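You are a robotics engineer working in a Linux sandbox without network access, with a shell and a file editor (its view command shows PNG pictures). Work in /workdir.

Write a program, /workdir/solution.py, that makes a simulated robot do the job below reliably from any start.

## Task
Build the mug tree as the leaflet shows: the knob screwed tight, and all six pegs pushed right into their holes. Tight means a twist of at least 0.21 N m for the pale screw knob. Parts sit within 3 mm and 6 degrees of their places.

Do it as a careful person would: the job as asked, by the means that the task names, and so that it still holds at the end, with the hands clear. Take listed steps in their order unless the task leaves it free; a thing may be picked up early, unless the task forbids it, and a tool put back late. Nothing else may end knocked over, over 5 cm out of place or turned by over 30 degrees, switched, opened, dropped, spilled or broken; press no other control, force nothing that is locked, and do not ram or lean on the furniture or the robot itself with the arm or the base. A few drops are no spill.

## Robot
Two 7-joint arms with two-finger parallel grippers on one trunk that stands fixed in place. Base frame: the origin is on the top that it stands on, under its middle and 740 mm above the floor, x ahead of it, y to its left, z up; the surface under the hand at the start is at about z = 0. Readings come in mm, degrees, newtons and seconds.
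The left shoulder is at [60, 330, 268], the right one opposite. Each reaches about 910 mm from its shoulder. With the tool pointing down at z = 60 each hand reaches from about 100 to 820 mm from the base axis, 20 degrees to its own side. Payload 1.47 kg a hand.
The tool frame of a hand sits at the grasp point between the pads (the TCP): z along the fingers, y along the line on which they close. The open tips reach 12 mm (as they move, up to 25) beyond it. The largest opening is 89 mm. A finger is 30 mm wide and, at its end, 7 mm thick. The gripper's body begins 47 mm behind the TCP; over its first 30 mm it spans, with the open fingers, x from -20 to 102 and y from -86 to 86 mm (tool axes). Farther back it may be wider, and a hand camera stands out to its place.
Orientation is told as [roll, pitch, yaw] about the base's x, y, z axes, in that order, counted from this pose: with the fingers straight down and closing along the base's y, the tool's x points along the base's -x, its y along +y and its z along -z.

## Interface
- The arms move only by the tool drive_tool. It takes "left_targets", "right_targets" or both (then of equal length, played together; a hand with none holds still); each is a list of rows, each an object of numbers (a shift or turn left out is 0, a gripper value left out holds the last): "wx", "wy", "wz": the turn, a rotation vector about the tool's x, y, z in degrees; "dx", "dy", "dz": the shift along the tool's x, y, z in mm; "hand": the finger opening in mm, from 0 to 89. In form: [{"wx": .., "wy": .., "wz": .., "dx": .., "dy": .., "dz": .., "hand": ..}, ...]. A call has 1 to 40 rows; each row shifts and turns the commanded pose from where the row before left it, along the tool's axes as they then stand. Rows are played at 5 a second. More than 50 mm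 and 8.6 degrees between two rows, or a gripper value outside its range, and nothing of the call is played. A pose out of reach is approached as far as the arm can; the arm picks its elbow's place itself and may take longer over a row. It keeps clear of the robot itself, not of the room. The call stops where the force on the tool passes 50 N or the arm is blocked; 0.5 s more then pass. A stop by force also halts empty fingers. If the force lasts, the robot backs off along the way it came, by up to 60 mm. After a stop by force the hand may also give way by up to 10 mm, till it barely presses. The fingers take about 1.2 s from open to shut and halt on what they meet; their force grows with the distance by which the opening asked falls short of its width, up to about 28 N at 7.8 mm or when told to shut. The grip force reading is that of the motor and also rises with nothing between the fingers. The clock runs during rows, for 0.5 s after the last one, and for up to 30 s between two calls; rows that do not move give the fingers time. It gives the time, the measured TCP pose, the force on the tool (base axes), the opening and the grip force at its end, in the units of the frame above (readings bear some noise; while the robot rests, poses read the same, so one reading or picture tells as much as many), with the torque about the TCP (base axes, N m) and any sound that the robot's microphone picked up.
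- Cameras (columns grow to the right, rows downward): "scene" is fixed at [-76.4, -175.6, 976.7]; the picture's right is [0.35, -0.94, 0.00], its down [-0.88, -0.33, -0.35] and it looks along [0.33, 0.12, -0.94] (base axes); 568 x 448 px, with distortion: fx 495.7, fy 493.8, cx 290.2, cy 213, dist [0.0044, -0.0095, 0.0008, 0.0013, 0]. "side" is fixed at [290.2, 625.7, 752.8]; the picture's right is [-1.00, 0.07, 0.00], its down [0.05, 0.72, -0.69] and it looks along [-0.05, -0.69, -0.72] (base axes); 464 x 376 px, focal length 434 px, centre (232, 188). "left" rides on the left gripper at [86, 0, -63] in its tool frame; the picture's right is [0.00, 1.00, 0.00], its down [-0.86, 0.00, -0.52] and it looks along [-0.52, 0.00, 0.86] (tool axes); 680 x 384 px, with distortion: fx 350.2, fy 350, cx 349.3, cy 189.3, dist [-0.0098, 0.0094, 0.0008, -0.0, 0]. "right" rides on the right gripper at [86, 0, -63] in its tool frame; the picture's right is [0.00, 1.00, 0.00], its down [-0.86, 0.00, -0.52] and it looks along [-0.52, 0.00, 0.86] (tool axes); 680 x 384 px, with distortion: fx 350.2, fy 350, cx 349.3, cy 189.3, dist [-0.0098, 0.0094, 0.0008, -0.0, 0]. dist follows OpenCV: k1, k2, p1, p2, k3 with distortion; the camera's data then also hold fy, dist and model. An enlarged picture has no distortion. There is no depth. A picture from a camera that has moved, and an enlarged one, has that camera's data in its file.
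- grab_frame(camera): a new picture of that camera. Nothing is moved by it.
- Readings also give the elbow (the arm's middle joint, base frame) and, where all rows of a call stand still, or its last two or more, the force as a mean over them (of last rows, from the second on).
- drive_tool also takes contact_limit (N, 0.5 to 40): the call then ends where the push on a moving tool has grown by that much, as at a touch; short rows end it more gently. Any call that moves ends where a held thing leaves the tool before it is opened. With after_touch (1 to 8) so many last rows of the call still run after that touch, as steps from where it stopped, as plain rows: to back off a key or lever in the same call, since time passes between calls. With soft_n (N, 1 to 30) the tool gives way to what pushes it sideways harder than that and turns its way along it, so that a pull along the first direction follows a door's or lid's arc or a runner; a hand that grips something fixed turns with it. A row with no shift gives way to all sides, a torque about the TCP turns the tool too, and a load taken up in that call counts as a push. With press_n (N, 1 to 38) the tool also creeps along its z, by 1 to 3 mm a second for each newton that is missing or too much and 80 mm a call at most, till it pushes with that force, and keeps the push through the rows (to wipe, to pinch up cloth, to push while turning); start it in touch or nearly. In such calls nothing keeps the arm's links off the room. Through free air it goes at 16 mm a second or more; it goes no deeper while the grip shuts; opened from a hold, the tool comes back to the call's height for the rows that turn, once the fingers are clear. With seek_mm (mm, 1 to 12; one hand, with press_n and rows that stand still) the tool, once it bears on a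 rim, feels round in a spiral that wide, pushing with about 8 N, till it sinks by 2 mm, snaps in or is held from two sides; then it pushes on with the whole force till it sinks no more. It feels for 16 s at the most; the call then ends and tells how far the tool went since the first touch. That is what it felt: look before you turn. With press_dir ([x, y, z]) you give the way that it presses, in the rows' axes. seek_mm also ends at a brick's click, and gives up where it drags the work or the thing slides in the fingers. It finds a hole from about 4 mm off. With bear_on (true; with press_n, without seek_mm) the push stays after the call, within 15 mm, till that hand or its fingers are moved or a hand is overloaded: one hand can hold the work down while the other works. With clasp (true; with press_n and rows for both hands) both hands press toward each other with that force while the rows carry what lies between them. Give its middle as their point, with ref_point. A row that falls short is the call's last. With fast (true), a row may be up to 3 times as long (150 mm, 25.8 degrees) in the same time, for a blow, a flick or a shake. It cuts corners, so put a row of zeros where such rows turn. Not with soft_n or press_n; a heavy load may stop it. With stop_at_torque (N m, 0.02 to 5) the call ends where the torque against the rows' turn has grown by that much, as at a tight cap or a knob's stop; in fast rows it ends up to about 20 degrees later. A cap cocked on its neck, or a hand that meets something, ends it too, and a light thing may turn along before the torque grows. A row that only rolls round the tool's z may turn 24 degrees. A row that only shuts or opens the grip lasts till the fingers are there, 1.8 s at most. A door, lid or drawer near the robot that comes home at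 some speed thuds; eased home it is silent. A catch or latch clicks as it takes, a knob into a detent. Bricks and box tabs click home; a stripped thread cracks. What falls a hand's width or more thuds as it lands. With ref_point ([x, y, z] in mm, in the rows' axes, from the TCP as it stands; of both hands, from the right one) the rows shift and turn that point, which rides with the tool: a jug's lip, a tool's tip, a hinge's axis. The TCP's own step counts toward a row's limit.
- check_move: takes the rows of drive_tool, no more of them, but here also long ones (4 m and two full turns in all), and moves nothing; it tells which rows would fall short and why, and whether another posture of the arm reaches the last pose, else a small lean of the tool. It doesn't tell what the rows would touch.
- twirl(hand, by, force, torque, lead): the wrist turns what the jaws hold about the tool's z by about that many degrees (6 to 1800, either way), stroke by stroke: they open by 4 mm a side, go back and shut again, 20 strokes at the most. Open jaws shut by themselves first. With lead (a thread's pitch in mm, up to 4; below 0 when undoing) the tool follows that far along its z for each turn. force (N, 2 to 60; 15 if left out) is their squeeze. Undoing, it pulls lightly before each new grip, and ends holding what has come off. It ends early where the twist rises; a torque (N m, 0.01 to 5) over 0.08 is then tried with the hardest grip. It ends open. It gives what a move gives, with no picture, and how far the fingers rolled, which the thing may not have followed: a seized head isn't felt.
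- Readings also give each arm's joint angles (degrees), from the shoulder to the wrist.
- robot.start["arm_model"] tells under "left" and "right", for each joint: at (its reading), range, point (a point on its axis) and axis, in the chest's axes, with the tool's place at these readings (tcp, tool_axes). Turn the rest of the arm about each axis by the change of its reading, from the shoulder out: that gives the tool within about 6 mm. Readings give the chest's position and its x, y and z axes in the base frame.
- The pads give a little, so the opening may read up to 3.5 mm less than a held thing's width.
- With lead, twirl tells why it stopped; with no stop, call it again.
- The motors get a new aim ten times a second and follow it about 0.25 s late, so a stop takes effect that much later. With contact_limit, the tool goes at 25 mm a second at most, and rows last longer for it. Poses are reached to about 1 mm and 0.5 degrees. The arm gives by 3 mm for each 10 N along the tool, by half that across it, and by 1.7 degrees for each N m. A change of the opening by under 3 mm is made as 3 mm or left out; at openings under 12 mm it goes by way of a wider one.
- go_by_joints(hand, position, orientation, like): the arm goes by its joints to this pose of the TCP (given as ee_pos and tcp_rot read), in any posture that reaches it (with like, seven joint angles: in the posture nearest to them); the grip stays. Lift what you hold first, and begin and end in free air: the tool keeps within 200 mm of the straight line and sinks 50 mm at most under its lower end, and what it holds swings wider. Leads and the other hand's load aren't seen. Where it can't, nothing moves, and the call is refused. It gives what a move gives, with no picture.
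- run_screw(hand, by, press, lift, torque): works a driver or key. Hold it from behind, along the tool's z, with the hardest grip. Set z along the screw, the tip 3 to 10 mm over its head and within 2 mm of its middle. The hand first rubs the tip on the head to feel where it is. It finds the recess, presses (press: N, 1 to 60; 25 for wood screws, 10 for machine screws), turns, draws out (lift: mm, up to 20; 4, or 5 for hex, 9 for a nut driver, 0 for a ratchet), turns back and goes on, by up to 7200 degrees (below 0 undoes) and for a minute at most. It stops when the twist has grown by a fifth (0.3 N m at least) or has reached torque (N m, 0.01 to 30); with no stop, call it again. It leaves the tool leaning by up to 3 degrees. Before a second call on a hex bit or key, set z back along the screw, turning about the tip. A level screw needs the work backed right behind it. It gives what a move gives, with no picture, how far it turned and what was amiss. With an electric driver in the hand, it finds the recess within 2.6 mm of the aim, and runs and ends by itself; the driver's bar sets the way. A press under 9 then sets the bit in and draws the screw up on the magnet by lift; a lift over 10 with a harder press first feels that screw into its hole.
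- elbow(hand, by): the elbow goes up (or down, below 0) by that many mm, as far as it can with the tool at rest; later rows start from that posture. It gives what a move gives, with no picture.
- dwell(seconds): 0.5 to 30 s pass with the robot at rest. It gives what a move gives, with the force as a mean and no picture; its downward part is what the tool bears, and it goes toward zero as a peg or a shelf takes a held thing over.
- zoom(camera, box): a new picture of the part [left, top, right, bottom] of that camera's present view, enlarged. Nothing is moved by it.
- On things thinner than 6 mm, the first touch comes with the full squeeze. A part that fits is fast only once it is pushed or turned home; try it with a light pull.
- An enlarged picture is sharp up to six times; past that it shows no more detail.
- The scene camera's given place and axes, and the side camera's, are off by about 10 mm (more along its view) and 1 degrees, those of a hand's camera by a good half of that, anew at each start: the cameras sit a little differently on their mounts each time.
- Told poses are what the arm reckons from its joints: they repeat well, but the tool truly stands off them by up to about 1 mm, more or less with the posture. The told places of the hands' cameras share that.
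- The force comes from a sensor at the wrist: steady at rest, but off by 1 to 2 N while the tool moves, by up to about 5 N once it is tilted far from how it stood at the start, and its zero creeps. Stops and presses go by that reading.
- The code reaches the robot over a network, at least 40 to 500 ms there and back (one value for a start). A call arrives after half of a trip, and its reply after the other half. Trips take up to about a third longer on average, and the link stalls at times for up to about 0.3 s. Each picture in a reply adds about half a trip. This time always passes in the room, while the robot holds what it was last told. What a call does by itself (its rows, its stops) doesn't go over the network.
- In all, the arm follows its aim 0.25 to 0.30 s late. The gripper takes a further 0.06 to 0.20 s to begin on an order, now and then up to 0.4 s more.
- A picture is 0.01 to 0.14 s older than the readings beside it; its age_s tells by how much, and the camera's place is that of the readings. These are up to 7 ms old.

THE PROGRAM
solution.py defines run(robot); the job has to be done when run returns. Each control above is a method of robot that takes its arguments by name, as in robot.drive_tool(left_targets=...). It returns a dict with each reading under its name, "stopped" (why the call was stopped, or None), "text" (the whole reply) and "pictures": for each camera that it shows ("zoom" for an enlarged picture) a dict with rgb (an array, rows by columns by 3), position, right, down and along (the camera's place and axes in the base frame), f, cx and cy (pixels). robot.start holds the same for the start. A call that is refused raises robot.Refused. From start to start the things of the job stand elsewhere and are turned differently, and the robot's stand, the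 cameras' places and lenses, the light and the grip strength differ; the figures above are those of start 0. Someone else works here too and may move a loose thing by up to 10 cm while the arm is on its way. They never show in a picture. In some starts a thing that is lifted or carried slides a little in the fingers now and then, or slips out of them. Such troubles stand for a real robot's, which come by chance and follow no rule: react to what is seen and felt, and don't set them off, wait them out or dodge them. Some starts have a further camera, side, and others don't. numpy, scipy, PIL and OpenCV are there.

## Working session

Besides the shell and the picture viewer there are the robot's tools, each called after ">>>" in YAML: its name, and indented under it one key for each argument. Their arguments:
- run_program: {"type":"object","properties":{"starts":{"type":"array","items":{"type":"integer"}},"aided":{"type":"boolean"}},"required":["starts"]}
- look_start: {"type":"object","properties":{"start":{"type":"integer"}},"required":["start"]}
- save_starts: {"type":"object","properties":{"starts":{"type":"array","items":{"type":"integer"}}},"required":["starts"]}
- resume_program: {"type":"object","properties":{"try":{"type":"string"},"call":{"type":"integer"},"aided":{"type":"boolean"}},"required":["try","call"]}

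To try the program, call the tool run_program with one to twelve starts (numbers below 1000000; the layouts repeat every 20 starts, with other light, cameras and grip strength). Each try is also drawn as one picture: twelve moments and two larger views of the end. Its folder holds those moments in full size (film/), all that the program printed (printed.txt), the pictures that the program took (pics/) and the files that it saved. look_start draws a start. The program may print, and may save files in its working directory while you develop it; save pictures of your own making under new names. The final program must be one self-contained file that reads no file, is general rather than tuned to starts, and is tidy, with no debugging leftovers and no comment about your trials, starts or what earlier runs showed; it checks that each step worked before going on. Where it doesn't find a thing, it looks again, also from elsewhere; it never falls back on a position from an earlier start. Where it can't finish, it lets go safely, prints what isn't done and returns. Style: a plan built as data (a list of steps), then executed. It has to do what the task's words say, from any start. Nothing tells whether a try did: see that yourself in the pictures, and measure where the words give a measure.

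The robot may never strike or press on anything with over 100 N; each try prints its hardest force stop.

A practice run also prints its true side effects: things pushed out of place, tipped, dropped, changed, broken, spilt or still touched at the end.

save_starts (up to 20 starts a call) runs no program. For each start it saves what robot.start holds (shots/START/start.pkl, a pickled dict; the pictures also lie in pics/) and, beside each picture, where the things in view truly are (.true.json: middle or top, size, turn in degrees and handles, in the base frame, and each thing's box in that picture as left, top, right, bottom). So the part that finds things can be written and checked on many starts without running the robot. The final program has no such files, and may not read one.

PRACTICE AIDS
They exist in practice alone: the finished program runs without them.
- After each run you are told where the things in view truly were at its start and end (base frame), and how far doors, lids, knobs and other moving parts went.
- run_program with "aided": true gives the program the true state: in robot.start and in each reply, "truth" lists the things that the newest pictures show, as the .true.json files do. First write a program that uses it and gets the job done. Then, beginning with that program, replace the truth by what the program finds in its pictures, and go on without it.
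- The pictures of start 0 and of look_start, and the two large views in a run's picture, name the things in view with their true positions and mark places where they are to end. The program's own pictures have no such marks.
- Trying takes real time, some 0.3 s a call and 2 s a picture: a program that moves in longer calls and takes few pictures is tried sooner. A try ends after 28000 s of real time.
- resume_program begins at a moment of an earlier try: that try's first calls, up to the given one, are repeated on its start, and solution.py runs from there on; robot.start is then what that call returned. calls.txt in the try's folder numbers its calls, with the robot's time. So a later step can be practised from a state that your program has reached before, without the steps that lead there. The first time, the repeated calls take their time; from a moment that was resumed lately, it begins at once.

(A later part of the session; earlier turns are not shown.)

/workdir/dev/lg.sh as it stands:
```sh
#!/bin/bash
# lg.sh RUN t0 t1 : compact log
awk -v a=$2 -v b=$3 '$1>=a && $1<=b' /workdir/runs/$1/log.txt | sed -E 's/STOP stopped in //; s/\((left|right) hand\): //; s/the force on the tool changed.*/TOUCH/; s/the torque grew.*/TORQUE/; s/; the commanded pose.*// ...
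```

>>> run_program:
  starts: [211,208,105,231]
  aided: true

```text
start 211: the program ran to its end; ended at 470 s after 239 calls; force stops 0; side effects: none; picture: runs/028_start211/film.png
truly, at the start (base frame, mm): mug tree foot middle [194.0, 76.0, 141.0], turned -174.0 degrees; pale peg hub middle [262.0, 265.0, 25.0], turned -18.0 degrees; dark mug peg middle [235.0, -165.0, 56.0], turned 61.0 degrees; dark mug peg middle [211.0, -207.0, 56.0], turned 61.0 degrees; dark mug peg middle [188.0, -249.0, 56.0], turned 61.0 degrees; pale peg hub middle [288.0, 379.0, 25.0], turned -55.0 degrees; dark mug peg middle [277.0, -188.0, 56.0], turned 61.0 degrees; dark mug peg middle [253.0, -230.0, 56.0], turned 61.0 degrees; dark mug peg middle [230.0, -272.0, 56.0], turned 61.0 degrees; long red spacer middle [420.0, -75.0, 26.0], turned -100.0 degrees; short red collar middle [-28.0, 241.0, 10.0], turned -173.0 degrees; pale screw knob middle [259.0, -96.0, 24.0], turned 60.0 degrees; mug tree leaflet middle [498.0, 240.0, 133.0], turned -87.0 degrees; peg block middle [232.0, -219.0, 14.0], turned -119.0 degrees; round mallet middle [545.0, -490.0, 120.0], turned 90.0 degrees
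truly, at the end (base frame, mm): mug tree foot middle [194.0, 75.0, 141.0], turned -175.0 degrees; pale peg hub middle [194.0, 75.0, 123.0], turned -62.0 degrees; dark mug peg middle [235.0, -165.0, 56.0], turned 61.0 degrees; dark mug peg middle [211.0, -207.0, 56.0], turned 61.0 degrees; dark mug peg middle [188.0, -249.0, 56.0], turned 61.0 degrees; pale peg hub middle [194.0, 75.0, 225.0], turned -2.0 degrees; dark mug peg middle [277.0, -188.0, 56.0], turned 61.0 degrees; dark mug peg middle [253.0, -230.0, 56.0], turned 61.0 degrees; dark mug peg middle [230.0, -272.0, 56.0], turned 61.0 degrees; long red spacer middle [194.0, 75.0, 174.0], turned 119.0 degrees; short red collar middle [194.0, 75.0, 260.0], turned 0.0 degrees; pale screw knob middle [194.0, 75.0, 294.0], turned 149.0 degrees; round mallet middle [545.0, -490.0, 120.0], turned 90.0 degrees; mug tree leaflet middle [498.0, 240.0, 133.0], turned -87.0 degrees
The knob is tightened to 0.41 N m.
The mug tree is built.
[35, 90, 141, 196, 306, 362, 460, 470] real 1568 cpu 42

start 208: the program ran to its end; ended at 631 s after 336 calls; force stops 0; side effects: none; picture: runs/028_start208/film.png
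truly, at the start (base frame, mm): mug tree foot middle [383.0, 56.0, 141.0], turned -93.0 degrees; pale peg hub middle [291.0, 261.0, 25.0], turned -71.0 degrees; dark mug peg middle [337.0, -131.0, 56.0], turned 54.0 degrees; dark mug peg middle [309.0, -170.0, 56.0], turned 54.0 degrees; dark mug peg middle [281.0, -209.0, 56.0], turned 54.0 degrees; pale peg hub middle [187.0, -24.0, 25.0], turned -44.0 degrees; dark mug peg middle [376.0, -159.0, 56.0], turned 54.0 degrees; dark mug peg middle [348.0, -198.0, 56.0], turned 54.0 degrees; dark mug peg middle [320.0, -237.0, 56.0], turned 54.0 degrees; long red spacer middle [448.0, 186.0, 26.0], turned -88.0 degrees; short red collar middle [367.0, 332.0, 10.0], turned 8.0 degrees; pale screw knob middle [458.0, -79.0, 16.0], turned 177.0 degrees; peg block middle [329.0, -184.0, 14.0], turned -126.0 degrees
truly, at the end (base frame, mm): mug tree foot middle [361.0, 89.0, 141.0], turned -75.0 degrees; pale peg hub middle [360.0, 89.0, 123.0], turned -155.0 degrees; dark mug peg middle [337.0, -131.0, 56.0], turned 54.0 degrees; dark mug peg middle [309.0, -170.0, 56.0], turned 54.0 degrees; dark mug peg middle [281.0, -209.0, 56.0], turned 54.0 degrees; pale peg hub middle [360.0, 89.0, 225.0], turned -105.0 degrees; dark mug peg middle [376.0, -159.0, 56.0], turned 54.0 degrees; dark mug peg middle [348.0, -198.0, 56.0], turned 54.0 degrees; dark mug peg middle [320.0, -237.0, 56.0], turned 54.0 degrees; long red spacer middle [360.0, 89.0, 174.0], turned -5.0 degrees; short red collar middle [360.0, 89.0, 260.0], turned 24.0 degrees; pale screw knob middle [361.0, 89.0, 294.0], turned -73.0 degrees; mug tree leaflet middle [629.0, 404.0, 133.0], turned -86.0 degrees
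lower hub onto the rod: the hub is not where it was
knob tight: the knob does not get tight
knob tight: something is in the way to the knob
The knob is tightened to 0.34 N m.
The mug tree is built.
[32, 124, 168, 223, 269, 364, 623, 631] real 2257 cpu 60

start 105: the program ran to its end; ended at 494 s after 264 calls; force stops 0; side effects: none; picture: runs/028_start105/film.png
truly, at the start (base frame, mm): mug tree foot middle [291.0, 52.0, 141.0], turned -101.0 degrees; pale peg hub middle [438.0, 333.0, 25.0], turned 162.0 degrees; dark mug peg middle [344.0, -147.0, 56.0], turned 64.0 degrees; dark mug peg middle [323.0, -190.0, 56.0], turned 64.0 degrees; dark mug peg middle [302.0, -233.0, 56.0], turned 64.0 degrees; pale peg hub middle [352.0, 277.0, 25.0], turned -99.0 degrees; dark mug peg middle [387.0, -169.0, 56.0], turned 64.0 degrees; dark mug peg middle [366.0, -212.0, 56.0], turned 64.0 degrees; dark mug peg middle [345.0, -255.0, 56.0], turned 64.0 degrees; long red spacer middle [386.0, 193.0, 26.0], turned -114.0 degrees; short red collar middle [209.0, 413.0, 10.0], turned 154.0 degrees; pale screw knob middle [451.0, 30.0, 16.0], turned 142.0 degrees; peg block middle [344.0, -201.0, 14.0], turned -116.0 degrees; round mallet middle [645.0, -490.0, 120.0], turned 90.0 degrees; mug tree leaflet middle [638.0, 365.0, 133.0], turned -83.0 degrees
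truly, at the end (base frame, mm): mug tree foot middle [295.0, 59.0, 141.0], turned -110.0 degrees; pale peg hub middle [295.0, 59.0, 123.0], turned -129.0 degrees; dark mug peg middle [344.0, -147.0, 56.0], turned 64.0 degrees; dark mug peg middle [323.0, -190.0, 56.0], turned 64.0 degrees; dark mug peg middle [302.0, -233.0, 56.0], turned 64.0 degrees; pale peg hub middle [295.0, 59.0, 225.0], turned -70.0 degrees; dark mug peg middle [387.0, -169.0, 56.0], turned 64.0 degrees; dark mug peg middle [366.0, -212.0, 56.0], turned 64.0 degrees; dark mug peg middle [345.0, -255.0, 56.0], turned 64.0 degrees; long red spacer middle [295.0, 59.0, 174.0], turned -105.0 degrees; short red collar middle [295.0, 59.0, 260.0], turned 59.0 degrees; pale screw knob middle [295.0, 59.0, 294.0], turned 156.0 degrees
long spacer onto the rod: the spacer is not where it was
The knob is tightened to 0.35 N m.
The mug tree is built.
[32, 82, 164, 202, 302, 392, 485, 493] real 1557 cpu 77

start 231: the program ran to its end; ended at 540 s after 284 calls; force stops 0; side effects: none; picture: runs/028_start231/film.png
truly, at the start (base frame, mm): mug tree foot middle [194.0, 76.0, 141.0], turned -174.0 degrees; pale peg hub middle [262.0, 265.0, 25.0], turned -18.0 degrees; dark mug peg middle [235.0, -165.0, 56.0], turned 61.0 degrees; dark mug peg middle [211.0, -207.0, 56.0], turned 61.0 degrees; dark mug peg middle [188.0, -249.0, 56.0], turned 61.0 degrees; pale peg hub middle [288.0, 378.0, 25.0], turned -55.0 degrees; dark mug peg middle [277.0, -189.0, 56.0], turned 61.0 degrees; dark mug peg middle [253.0, -230.0, 56.0], turned 61.0 degrees; dark mug peg middle [230.0, -272.0, 56.0], turned 61.0 degrees; long red spacer middle [420.0, -75.0, 26.0], turned -100.0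 degrees; short red collar middle [-27.0, 241.0, 10.0], turned -173.0 degrees; pale screw knob middle [259.0, -96.0, 24.0], turned 60.0 degrees; mug tree leaflet middle [498.0, 240.0, 133.0], turned -87.0 degrees; round mallet middle [545.0, -490.0, 120.0], turned 90.0 degrees; peg block middle [232.0, -219.0, 14.0], turned -119.0 degrees
truly, at the end (base frame, mm): mug tree foot middle [194.0, 79.0, 141.0], turned -175.0 degrees; pale peg hub middle [194.0, 79.0, 225.0], turned -161.0 degrees; dark mug peg middle [235.0, -165.0, 56.0], turned 61.0 degrees; dark mug peg middle [211.0, -207.0, 56.0], turned 61.0 degrees; dark mug peg middle [188.0, -249.0, 56.0], turned 61.0 degrees; pale peg hub middle [194.0, 79.0, 123.0], turned 20.0 degrees; dark mug peg middle [277.0, -189.0, 56.0], turned 61.0 degrees; dark mug peg middle [253.0, -230.0, 56.0], turned 61.0 degrees; dark mug peg middle [230.0, -272.0, 56.0], turned 61.0 degrees; long red spacer middle [194.0, 79.0, 174.0], turned 143.0 degrees; short red collar middle [195.0, 79.0, 260.0], turned 16.0 degrees; pale screw knob middle [194.0, 79.0, 294.0], turned 127.0 degrees; round mallet middle [545.0, -490.0, 120.0], turned 90.0 degrees; mug tree leaflet middle [499.0, 241.0, 133.0], turned -86.0 degrees
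lower hub onto the rod: the hub slipped out of the fingers
upper hub onto the rod, its holes between the lower ones: the hub's holes lie otherwise than it seemed
The knob is tightened to 0.45 N m.
The mug tree is built.
[30, 142, 190, 285, 388, 440, 532, 540] real 1816 cpu 65
```

```bash
cd /workdir; W=200 dev/lg.sh 028_start208 360 625 | grep -v "twist>roll\|tighten_knob>roll.*o4[34]" | cut -c1-200
```

```text
 360.0 l holds_fast>move>call4 n1 p[380. 56. 312.6] F[1.3 -1.3 -1.9] tw0.02 o31.1 
 360.9 l holds_fast>move>call4 n1 p[379.6 56.7 312.7] F[0.2 -0.2 -6.9] tw0.00 o31.1 
 361.9 l holds_fast>move>call4 n1 p[380. 56.5 312.8] F[0.4 -0.1 -4.7] tw-0.01 o31.1 
 364.0 l release>set_fingers>call4 n1 p[380.8 55.9 312.3] F[0. -0.1 0.] tw-0.01 o54.7 
 364.0 ===== knob tight
 364.0 PIC 48 left over_knob>look>call4
 364.0 fit#65 tighten_knob>over_knob>measure_tree v[48] ['hub', 'collar', 'knob'] d[1.7 1.1 -2.2] r[0. 0. 0.] -> [384.4 55.3 197.8] yaw-100.3 ag0.86 n274
 365.4 l steer>move>call4 n1 p[383.6 56.1 315.8] F[-0.1 0.1 -0.2] tw-0.01 o54.7 
 370.6 r go>travel>call4 n14 p[433.6 -29.6 112.9] F[-1.4 -0.1 -0.7] tw-0.02 o59.9 
 374.2 r steer>move>call4 n3 c5 p[414. 6. 55.] F[-1.2 0.3 -0.5] tw-0.03 o59.9 
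 375.8 r steer>move>call4 n5 c4 p[413.2 6.1 47.1] F[-0.9 -0.1 0.1] tw-0.04 o60.5 row 5 TOUCH
 377.6 r press_foot>bear_down>call4 n2 {'press_n': 20.0, 'press_dir': [0.58, 0.0, 0.82], 'bear_on': True} p[415.6 6.9 45.1] F[-3.5 -0.5 17.9] tw-0.28 o64.8 
 377.6 PRESS r [415.6 6.9 45.1] F [-3.5 -0.5 17.9] | knob hand [383.4 56. 315.6] F [-0.1 0.2 -0.1] tw-0.01 o 54.7
 382.5 PRESS r [419.7 1.3 42.5] F [-2.4 -9. 21.5] | knob hand [383.2 55.9 316.] F [0. 0. 0.1] tw-0.01 o 43.6
 387.9 l tighten_knob>roll>call4 n15 t0.12 p[383.1 56.4 314.9] F[-1.3 2.8 3.8] tw0.03 o30.8 
 387.9 PRESS r [420.4 1.1 39.5] F [2.3 -5. 10.9] | knob hand [383.1 56.4 314.9] F [-1.3 2.8 3.8] tw0.03 o 30.8
 391.2 PRESS r [418.3 4.1 35.2] F [-2.3 -5.5 19.8] | knob hand [382.7 56.5 314.] F [-1.1 2. -0.4] tw-0.01 o 44.8
 392.5 l tighten_knob>roll>call4 n4 t0.12 p[382.5 56.3 315.3] F[-1.1 1.9 -0.4] tw-0.00 o31.1 row 1 the held thing left the tool
 392.5 PRESS r [419.1 2.1 35.9] F [-2.1 -8.8 18.1] | knob hand [382.5 56.3 315.3] F [-1.1 1.9 -0.4] tw-0.00 o 31.1
 396.8 PRESS r [419.1 2.2 33.5] F [-4.1 -9.2 24.9] | knob hand [382.5 56.1 315.6] F [0. 0.1 0.] tw-0.01 o 43.6
 399.0 l tighten_knob>roll>call4 n15 t0.12 p[382.2 57.4 316.3] F[-1.4 1.7 0.2] tw0.02 o30.4 row 1 the held thing left the tool
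 399.0 PRESS r [418.8 5.1 29.7] F [-0.4 -2.6 14.9] | knob hand [382.2 57.4 316.3] F [-1.4 1.7 0.2] tw0.02 o 30.4
 400.9 PRESS r [417.6 5.2 27.7] F [0.9 -1.4 9.5] | knob hand [382.4 56.9 316.4] F [-0.2 0.1 0.1] tw-0.00 o 43.9
 403.1 l tighten_knob>roll>call4 n15 t0.12 p[380.4 56.8 317.6] F[-1.9 1. -0.1] tw0.03 o30.4 row 4 the held thing left the tool
 403.1 PRESS r [420.1 3.6 30.7] F [0.5 -5.9 17.7] | knob hand [380.4 56.8 317.6] F [-1.9 1. -0.1] tw0.03 o 30.4
 405.3 PRESS r [418.5 3.9 30.6] F [-1.6 -6.2 18.6] | knob hand [382.1 57.3 317.9] F [2.7 0.8 -0.6] tw-0.07 o 44.8
 410.2 l tighten_knob>roll>call4 n16 t0.12 p[381.6 55.9 316.5] F[-0.8 -2.3 1.] tw0.03 o0.0 
 410.2 PRESS r [414.3 5.7 25.4] F [-1.6 -0.6 6.4] | knob hand [381.6 55.9 316.5] F [-0.8 -2.3 1.] tw0.03 o 0.0
 415.0 PRESS r [414.8 6.7 25.6] F [-1.5 0. 7.4] | knob hand [382.3 56.9 316.3] F [0. 0.3 0.] tw-0.00 o 43.6
 419.8 l tighten_knob>roll>call4 n16 t0.12 p[382.7 57.8 314.7] F[0.1 -0.3 0.1] tw0.00 o0.0 
 419.8 PRESS r [414.8 6.7 25.6] F [-1.4 0.1 7.6] | knob hand [382.7 57.8 314.7] F [0.1 -0.3 0.1] tw0.00 o 0.0
 424.3 PRESS r [414.8 6.7 25.6] F [-1.4 0. 7.5] | knob hand [382.2 57.7 314.3] F [-0.3 0.1 0.3] tw-0.00 o 44.5
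 428.9 l tighten_knob>roll>call4 n15 t0.12 p[382.5 57.1 313.2] F[0. -0.3 0.1] tw-0.01 o0.0 
 428.9 PRESS r [414.8 6.7 25.6] F [-1.6 0. 7.7] | knob hand [382.5 57.1 313.2] F [0. -0.3 0.1] tw-0.01 o 0.0
 433.6 PRESS r [414.9 6.9 25.7] F [-1.4 0.7 7.5] | knob hand [382.2 56.9 313.7] F [-0.2 -0.2 0.] tw-0.01 o 43.9
 438.4 l tighten_knob>roll>call4 n16 t0.12 p[382.3 57.5 312.2] F[-0.4 0. 0.2] tw-0.00 o0.0 
 438.4 PRESS r [414.9 6.9 25.7] F [-1.5 0.4 7.4] | knob hand [382.3 57.5 312.2] F [-0.4 0. 0.2] tw-0.00 o 0.0
 443.0 PRESS r [414.9 6.9 25.7] F [-1.4 0.4 7.6] | knob hand [381.3 56.5 312.2] F [0.2 0. 0.5] tw-0.00 o 43.6
 447.6 l tighten_knob>roll>call4 n15 t0.12 p[382.2 57.3 310.6] F[0. 0. 0.] tw0.00 o0.0 
 447.6 PRESS r [414.9 6.9 25.7] F [-1.5 0.2 7.9] | knob hand [382.2 57.3 310.6] F [0. 0. 0.] tw0.00 o 0.0
 451.9 PRESS r [414.8 6.9 25.7] F [-1.3 0.4 7.3] | knob hand [382. 57.1 310.1] F [0. 0. -0.2] tw-0.00 o 43.9
 456.5 l tighten_knob>roll>call4 n15 t0.12 p[382.7 57. 308.6] F[0.2 -0.1 0.] tw0.00 o0.0 
 456.5 PRESS r [414.8 6.9 25.7] F [-1.6 0. 7.9] | knob hand [382.7 57. 308.6] F [0.2 -0.1 0.] tw0.00 o 0.0
 461.1 PRESS r [414.8 6.9 25.7] F [-1.2 0.7 6.8] | knob hand [382.1 57.3 309.6] F [0.4 0.4 0.] tw-0.00 o 43.2
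 465.5 l tighten_knob>roll>call4 n15 t0.12 p[382.1 57.3 307.9] F[-0.1 0.1 0.2] tw-0.01 o0.0 
 465.5 PRESS r [414.8 6.9 25.7] F [-1.6 0.2 7.9] | knob hand [382.1 57.3 307.9] F [-0.1 0.1 0.2] tw-0.01 o 0.0
 470.1 PRESS r [414.8 6.9 25.7] F [-1.5 0.1 7.8] | knob hand [381.9 56.5 307.7] F [0. -0.3 0.] tw-0.01 o 43.9
 474.6 l tighten_knob>roll>call4 n15 t0.12 p[382.3 57.6 306.9] F[0.2 0.1 -0.1] tw0.00 o0.0 
 474.6 PRESS r [414.8 6.9 25.7] F [-1.5 0.5 7.7] | knob hand [382.3 57.6 306.9] F [0.2 0.1 -0.1] tw0.00 o 0.0
 474.6 !!!!! Trouble the knob does not get tight
 476.3 l stand_off>set_fingers>call4 n1 p[382.8 56.7 306.] F[0. -0.3 0.1] tw0.01 o54.4 
 476.3 PRESS r [414.8 6.9 25.7] F [-1.6 0.4 7.8] | knob hand [382.8 56.7 306.] F [0. -0.3 0.1] tw0.01 o 54.4
 477.7 l stand_off>move>call4 n3 p[382.8 57.9 376.4] F[0. 0. -0.1] tw0.00 o54.4 
 477.7 PRESS r [414.8 6.9 25.7] F [-1.6 0.2 8.2] | knob hand [382.8 57.9 376.4] F [0. 0. -0.1] tw0.00 o 54.4
 477.7 PIC 49 right off4>look>call4
 477.7 TRUE [('foot', [361.0, 88.0, 141.0], -75.0)] thought [384.4 55.3 0.]
 479.1 r stand_off>move>call4 n2 p[412.7 5.1 40.] F[-1.2 -0.2 -0.3] tw-0.02 o59.6 
 479.1 PRESS r [412.7 5.1 40.] F [-1.2 -0.2 -0.3] | knob hand [382.8 57.7 376.] F [0.2 -0.3 -0.1] tw0.01 o 54.4
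 481.3 l stand_off>move>call4 n0 {'seconds': 1.5} p[382.8 57.8 376.] F[0. -0.3 -0.2] tw0.01 o54.4 
 481.3 r stand_off>move>call4 n0 {'seconds': 1.5} p[412.8 5.3 40.1] F[-1.4 -0.1 -0.5] tw-0.02 o59.6 
 482.7 r stand_off>move>call4 n3 p[433.2 -29.8 97.2] F[-1.5 0. -0.9] tw-0.03 o59.6 
 486.9 r park>travel>call4 n14 p[317.6 -431.4 408.6] F[-0.5 0.3 0.] tw-0.01 o59.6 
 493.4 l go>travel>call4 n27 p[384.3 55.3 368.6] F[0. -0.1 0.2] tw-0.00 o54.4 
 493.4 PIC 50 left over_knob>look>call4
 493.4 fit#66 reach_for_knob>over_knob>measure_tree v[50] ['hub', 'collar', 'knob'] d[-5.2 2.2 0.6] r[0. 0. 0.] -> [379.2 57.6 200.6] yaw-100.3 ag0.44 n253
 495.0 l steer>move>call4 n1 p[379.4 57.3 348.7] F[-0.1 -0.2 0.1] tw0.01 o54.4 
 497.1 l steer>move>call4 n0 {'seconds': 1.5} p[379.3 57.3 349.] F[-0.1 -0.3 0.3] tw-0.00 o54.4 
 497.1 r steer>move>call4 n0 {'seconds': 1.5} p[318.1 -431. 408.4] F[-0.5 0.1 -0.1] tw0.00 o59.6 
 498.6 l steer>move>call4 n3 c5 p[380.3 56.7 343.4] F[0.8 0.3 1.1] tw-0.03 o54.7 row 2 TOUCH
 499.9 l reach_for_knob>move>call4 n3 p[379.7 57.7 408.2] F[0. -0.1 0.] tw-0.00 o54.4 
 499.9 !!!!! Lost something is in the way to the knob
 502.3 l views_from_above>travel>call4 n6 p[398.7 231. 409.8] F[0.4 -0.4 -0.2] tw-0.00 o19.6 
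 502.3 PIC 51 left views_from_above>look>call4
 505.8 l views_from_above>travel>call4 n11 p[309. 129.8 410.3] F[0.5 -0.5 -0.1] tw0.01 o54.4 
 505.8 PIC 52 left views_from_above>look>call4
 508.8 l views_from_above>travel>call4 n7 p[307.9 350.9 410.5] F[0.5 -0.7 0.1] tw-0.00 o88.4 
 508.8 PIC 53 left views_from_above>look>call4
 510.9 l park>travel>call4 n4 p[317.4 430.6 410.3] F[-0.5 -0.3 -0.2] tw-0.00 o88.4 
 512.4 l park>straighten>call4 n0 {'position': [317.4, 430.6, 410.3], 'orientation': [0.0, 0.0, 90.2], 'like': [-2.06, -36.64, -11.4, 118.19, -6.84, 97.84, -102.2]} p[317.7 430.8 410.4] F[-0.1 -0.3 0.
 514.8 r views_from_above>travel>call4 n7 p[399.2 -231. 409.] F[-0.6 0.3 -1.] tw-0.01 o19.6 
 514.8 PIC 54 right views_from_above>look>call4
 518.4 r views_from_above>travel>call4 n11 p[309.2 -130.3 408.4] F[-0.9 0.2 -0.6] tw-0.03 o54.7 
 518.4 PIC 55 right views_from_above>look>call4
 521.3 r views_from_above>travel>call4 n7 p[308.4 -351.4 408.3] F[-0.9 0.3 -0.5] tw-0.03 o88.7 
 521.3 PIC 56 right views_from_above>look>call4
 521.3 fit#67 place_foot>find_foot>settle v[51, 52, 53, 54, 55, 56] ['foot'] d[-3.6 0.1 0.] r[0. 0. 0.] -> [361.4 87.1 0.] yaw0.0 ag0.64 n298
 521.3 STOCK foot [361.4 87.1] [('peg', 337, -130, 56, 0), ('peg', 309, -170, 56, 0), ('peg', 281, -208, 56, 0), ('peg', 348, -198, 56, 0), ('peg', 320, -237, 56, 0), ('peg', 376, -159, 56, 0), ('mall
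 527.0 r park>travel>call4 n4 p[318.4 -430.8 408.4] F[-0.4 0.4 -0.1] tw-0.01 o88.7 
 531.2 l go>travel>call4 n15 p[360.9 86.1 373.6] F[0. -0.4 0.] tw0.00 o54.4 
 531.2 PIC 57 left over_knob>look>call4
 531.2 fit#68 reach_for_knob>over_knob>measure_tree v[57] ['hub', 'collar', 'knob'] d[-0.1 -0.3 2.8] r[0. 0. 0.] -> [361.3 86.7 202.8] yaw-100.3 ag0.97 n255
 532.6 l steer>move>call4 n1 p[361.3 87.1 348.9] F[0.1 -0.1 0.2] tw0.00 o54.4 
 535.0 l steer>move>call4 n3 c5 p[361.5 87.2 306.8] F[-0.2 -0.4 0.3] tw0.00 o54.4 
 535.0 PIC 58 left over_knob>look>call4
 535.0 fit#69 tighten_knob>over_knob>measure_tree v[58] ['hub', 'collar', 'knob'] d[-0.4 0.9 2.8] r[0. 0. 0.] -> [360.9 87.7 202.8] yaw-100.3 ag0.89 n262
 536.4 l steer>move>call4 n1 p[361.6 87.2 307.] F[0. -0.4 0.2] tw0.00 o54.4 
 542.0 r go>travel>call4 n16 p[478.3 19.4 78.3] F[-1.5 0. 0.4] tw-0.03 o59.6 
 545.6 r steer>move>call4 n3 c5 p[422.3 52.2 51.8] F[-1.4 -0.3 0.1] tw-0.04 o59.6 
 547.2 r steer>move>call4 n5 c4 p[422.7 52.8 42.9] F[-2. -0.1 0.9] tw-0.01 o59.6 row 5 TOUCH
 549.0 r press_foot>bear_down>call4 n2 {'press_n': 20.0, 'press_dir': [-0.93, -0.0, 0.38], 'bear_on': True} p[424.1 53.5 42.9] F[-1.4 0.7 16.3] tw-0.49 o56.9 
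 549.0 PRESS r [424.1 53.5 42.9] F [-1.4 0.7 16.3] | knob hand [361.5 87.2 307.1] F [-0.2 -0.4 0.2] tw0.00 o 54.4
 552.0 PRESS r [423.7 54.9 42.4] F [-2. -1.3 20.6] | knob hand [361.7 87.5 307.1] F [-0.1 -0.4 0.] tw-0.01 o 43.6
 557.2 l tighten_knob>roll>call4 n16 t0.12 p[361.7 88. 305.2] F[-1.5 1.8 1.1] tw0.03 o30.8 
 557.2 PRESS r [423.6 55. 42.5] F [-2.4 -0.8 20.] | knob hand [361.7 88. 305.2] F [-1.5 1.8 1.1] tw0.03 o 30.8
 561.5 PRESS r [423.6 55. 42.5] F [-2.4 -0.6 19.9] | knob hand [361.3 87.9 305.6] F [-0.1 -0.4 0.1] tw0.00 o 43.9
 567.5 l tighten_knob>roll>call4 n16 t0.12 p[361.5 87.6 303.9] F[-1.1 2.1 0.5] tw0.02 o30.1 
 567.5 PRESS r [423.3 55.2 42.6] F [-2.6 -0.6 19.8] | knob hand [361.5 87.6 303.9] F [-1.1 2.1 0.5] tw0.02 o 30.1
 571.9 PRESS r [423.3 55.2 42.5] F [-2.5 -0.6 19.9] | knob hand [361.6 87.7 304.1] F [-0.2 -0.4 0.1] tw0.01 o 43.9
 577.2 l tighten_knob>roll>call4 n16 t0.12 p[361.4 87.4 302.5] F[-1.7 2.4 1.1] tw0.03 o30.8 
 577.2 PRESS r [423.6 55.2 42.4] F [-1.8 0.1 19.4] | knob hand [361.4 87.4 302.5] F [-1.7 2.4 1.1] tw0.03 o 30.8
 581.6 PRESS r [423.6 55.2 42.3] F [-1.6 0.5 19.3] | knob hand [361.6 87.4 302.7] F [-0.2 -0.7 0.4] tw-0.00 o 43.6
 588.3 l tighten_knob>roll>call4 n16 t0.12 p[362.2 88.4 300.8] F[-0.4 2.3 1.4] tw0.02 o30.8 
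 588.3 PRESS r [424.8 54.6 43.3] F [-2. -0.6 21.] | knob hand [362.2 88.4 300.8] F [-0.4 2.3 1.4] tw0.02 o 30.8
 593.4 PRESS r [423.5 55.6 42.2] F [-3. -1.4 19.6] | knob hand [361.4 87.6 301.] F [0.1 -0.3 0.1] tw0.00 o 44.5
 594.4 l tighten_knob>roll>call4 n16 t0.12 p[362. 88.4 301.6] F[1.6 1.5 0.2] tw0.02 o30.1 row 1 the held thing left the tool
 594.4 PRESS r [423.7 56. 42.2] F [-2.6 -0.1 20.2] | knob hand [362. 88.4 301.6] F [1.6 1.5 0.2] tw0.02 o 30.1
 596.0 PRESS r [423.7 55.9 42.2] F [-2.5 0.1 20.2] | knob hand [361.5 88.5 301.8] F [0.1 -0.3 0.] tw0.00 o 43.9
 598.5 l tighten_knob>roll>call4 n16 t0.12 p[361.6 88.2 301.5] F[0.3 -1.7 0.1] tw-0.10 o30.8 row 5 TORQUE
 598.5 PRESS r [423.6 55.9 42.2] F [-2.6 -0.1 20.3] | knob hand [361.6 88.2 301.5] F [0.3 -1.7 0.1] tw-0.10 o 30.8
 600.5 PRESS r [423.6 55.9 42.2] F [-2.6 -0.1 20.1] | knob hand [361.5 89. 300.9] F [0. -0.6 0.2] tw0.01 o 43.6
 602.8 PRESS r [423.6 55.9 42.2] F [-2.6 -0.1 20.3] | knob hand [361. 89.1 301.1] F [0.2 -0.4 0.1] tw0.11 o 30.8
 604.3 PRESS r [423.6 55.9 42.2] F [-2.7 -0.1 20.2] | knob hand [361.1 89. 301.1] F [0. -1. 0.2] tw0.13 o 30.1
 605.8 PRESS r [423.6 55.9 42.2] F [-2.7 -0.2 20.2] | knob hand [361.1 89.1 301.] F [-1.3 2.1 0.6] tw0.19 o 30.1
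 607.4 PRESS r [423.6 55.9 42.2] F [-2.6 -0.1 20.3] | knob hand [361.2 89. 301.] F [0.1 -0.5 0.2] tw0.28 o 30.1
 608.9 PRESS r [423.6 55.9 42.2] F [-2.6 -0.2 20.2] | knob hand [361.2 89.1 301.] F [-0.4 -0.2 0.3] tw0.35 o 30.4
 610.4 PRESS r [423.6 55.9 42.2] F [-2.6 -0.1 20.2] | knob hand [361.4 88.7 300.9] F [0. 0. 0.2] tw0.29 o 30.8
 612.0 PRESS r [423.6 55.9 42.2] F [-2.6 -0.1 20.2] | knob hand [361.4 88.7 300.8] F [0.2 -0.7 0.3] tw0.24 o 30.8
 613.5 PRESS r [423.6 55.9 42.2] F [-2.5 -0.2 20.2] | knob hand [361.4 88.9 300.8] F [-0.1 -0.8 0.2] tw0.16 o 30.8
 615.0 PRESS r [423.6 55.9 42.2] F [-2.5 -0.1 20.2] | knob hand [361.4 88.9 300.8] F [0.5 -0.2 0.3] tw0.04 o 30.4
 616.6 l stand_off>set_fingers>call4 n1 p[361.3 88.9 300.8] F[-0.2 -0.4 0.2] tw-0.00 o55.3 
 616.6 PRESS r [423.6 55.9 42.2] F [-2.6 0. 20.2] | knob hand [361.3 88.9 300.8] F [-0.2 -0.4 0.2] tw-0.00 o 55.3
 617.9 l stand_off>move>call4 n3 p[361.4 89.2 371.6] F[0. -0.6 0.] tw-0.00 o54.7 
 617.9 PRESS r [423.6 55.9 42.2] F [-2.5 -0.2 20.2] | knob hand [361.4 89.2 371.6] F [0. -0.6 0.] tw-0.00 o 54.7
 617.9 PIC 59 right off4>look>call4
 617.9 TRUE [('foot', [361.0, 89.0, 140.0], -75.0)] thought [360.9 87.7 0.]
 619.3 r stand_off>move>call4 n2 p[421.9 52.4 50.] F[-1.3 -0.1 0.2] tw-0.02 o59.9 
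 619.3 PRESS r [421.9 52.4 50.] F [-1.3 -0.1 0.2] | knob hand [361.5 89.1 371.3] F [0. -0.4 0.1] tw-0.00 o 55.3
 621.5 l stand_off>move>call4 n0 {'seconds': 1.5} p[361.5 89.2 371.4] F[0. -0.5 0.] tw-0.00 o55.3 
 621.5 r stand_off>move>call4 n0 {'seconds': 1.5} p[422. 52.6 50.3] F[-1.4 0. 0.1] tw-0.03 o59.9 
 623.0 r stand_off>move>call4 n3 p[478.1 19.7 77.1] F[-1.2 -0.3 0.3] tw-0.04 o59.9 
 623.0 ===== hands clear
```

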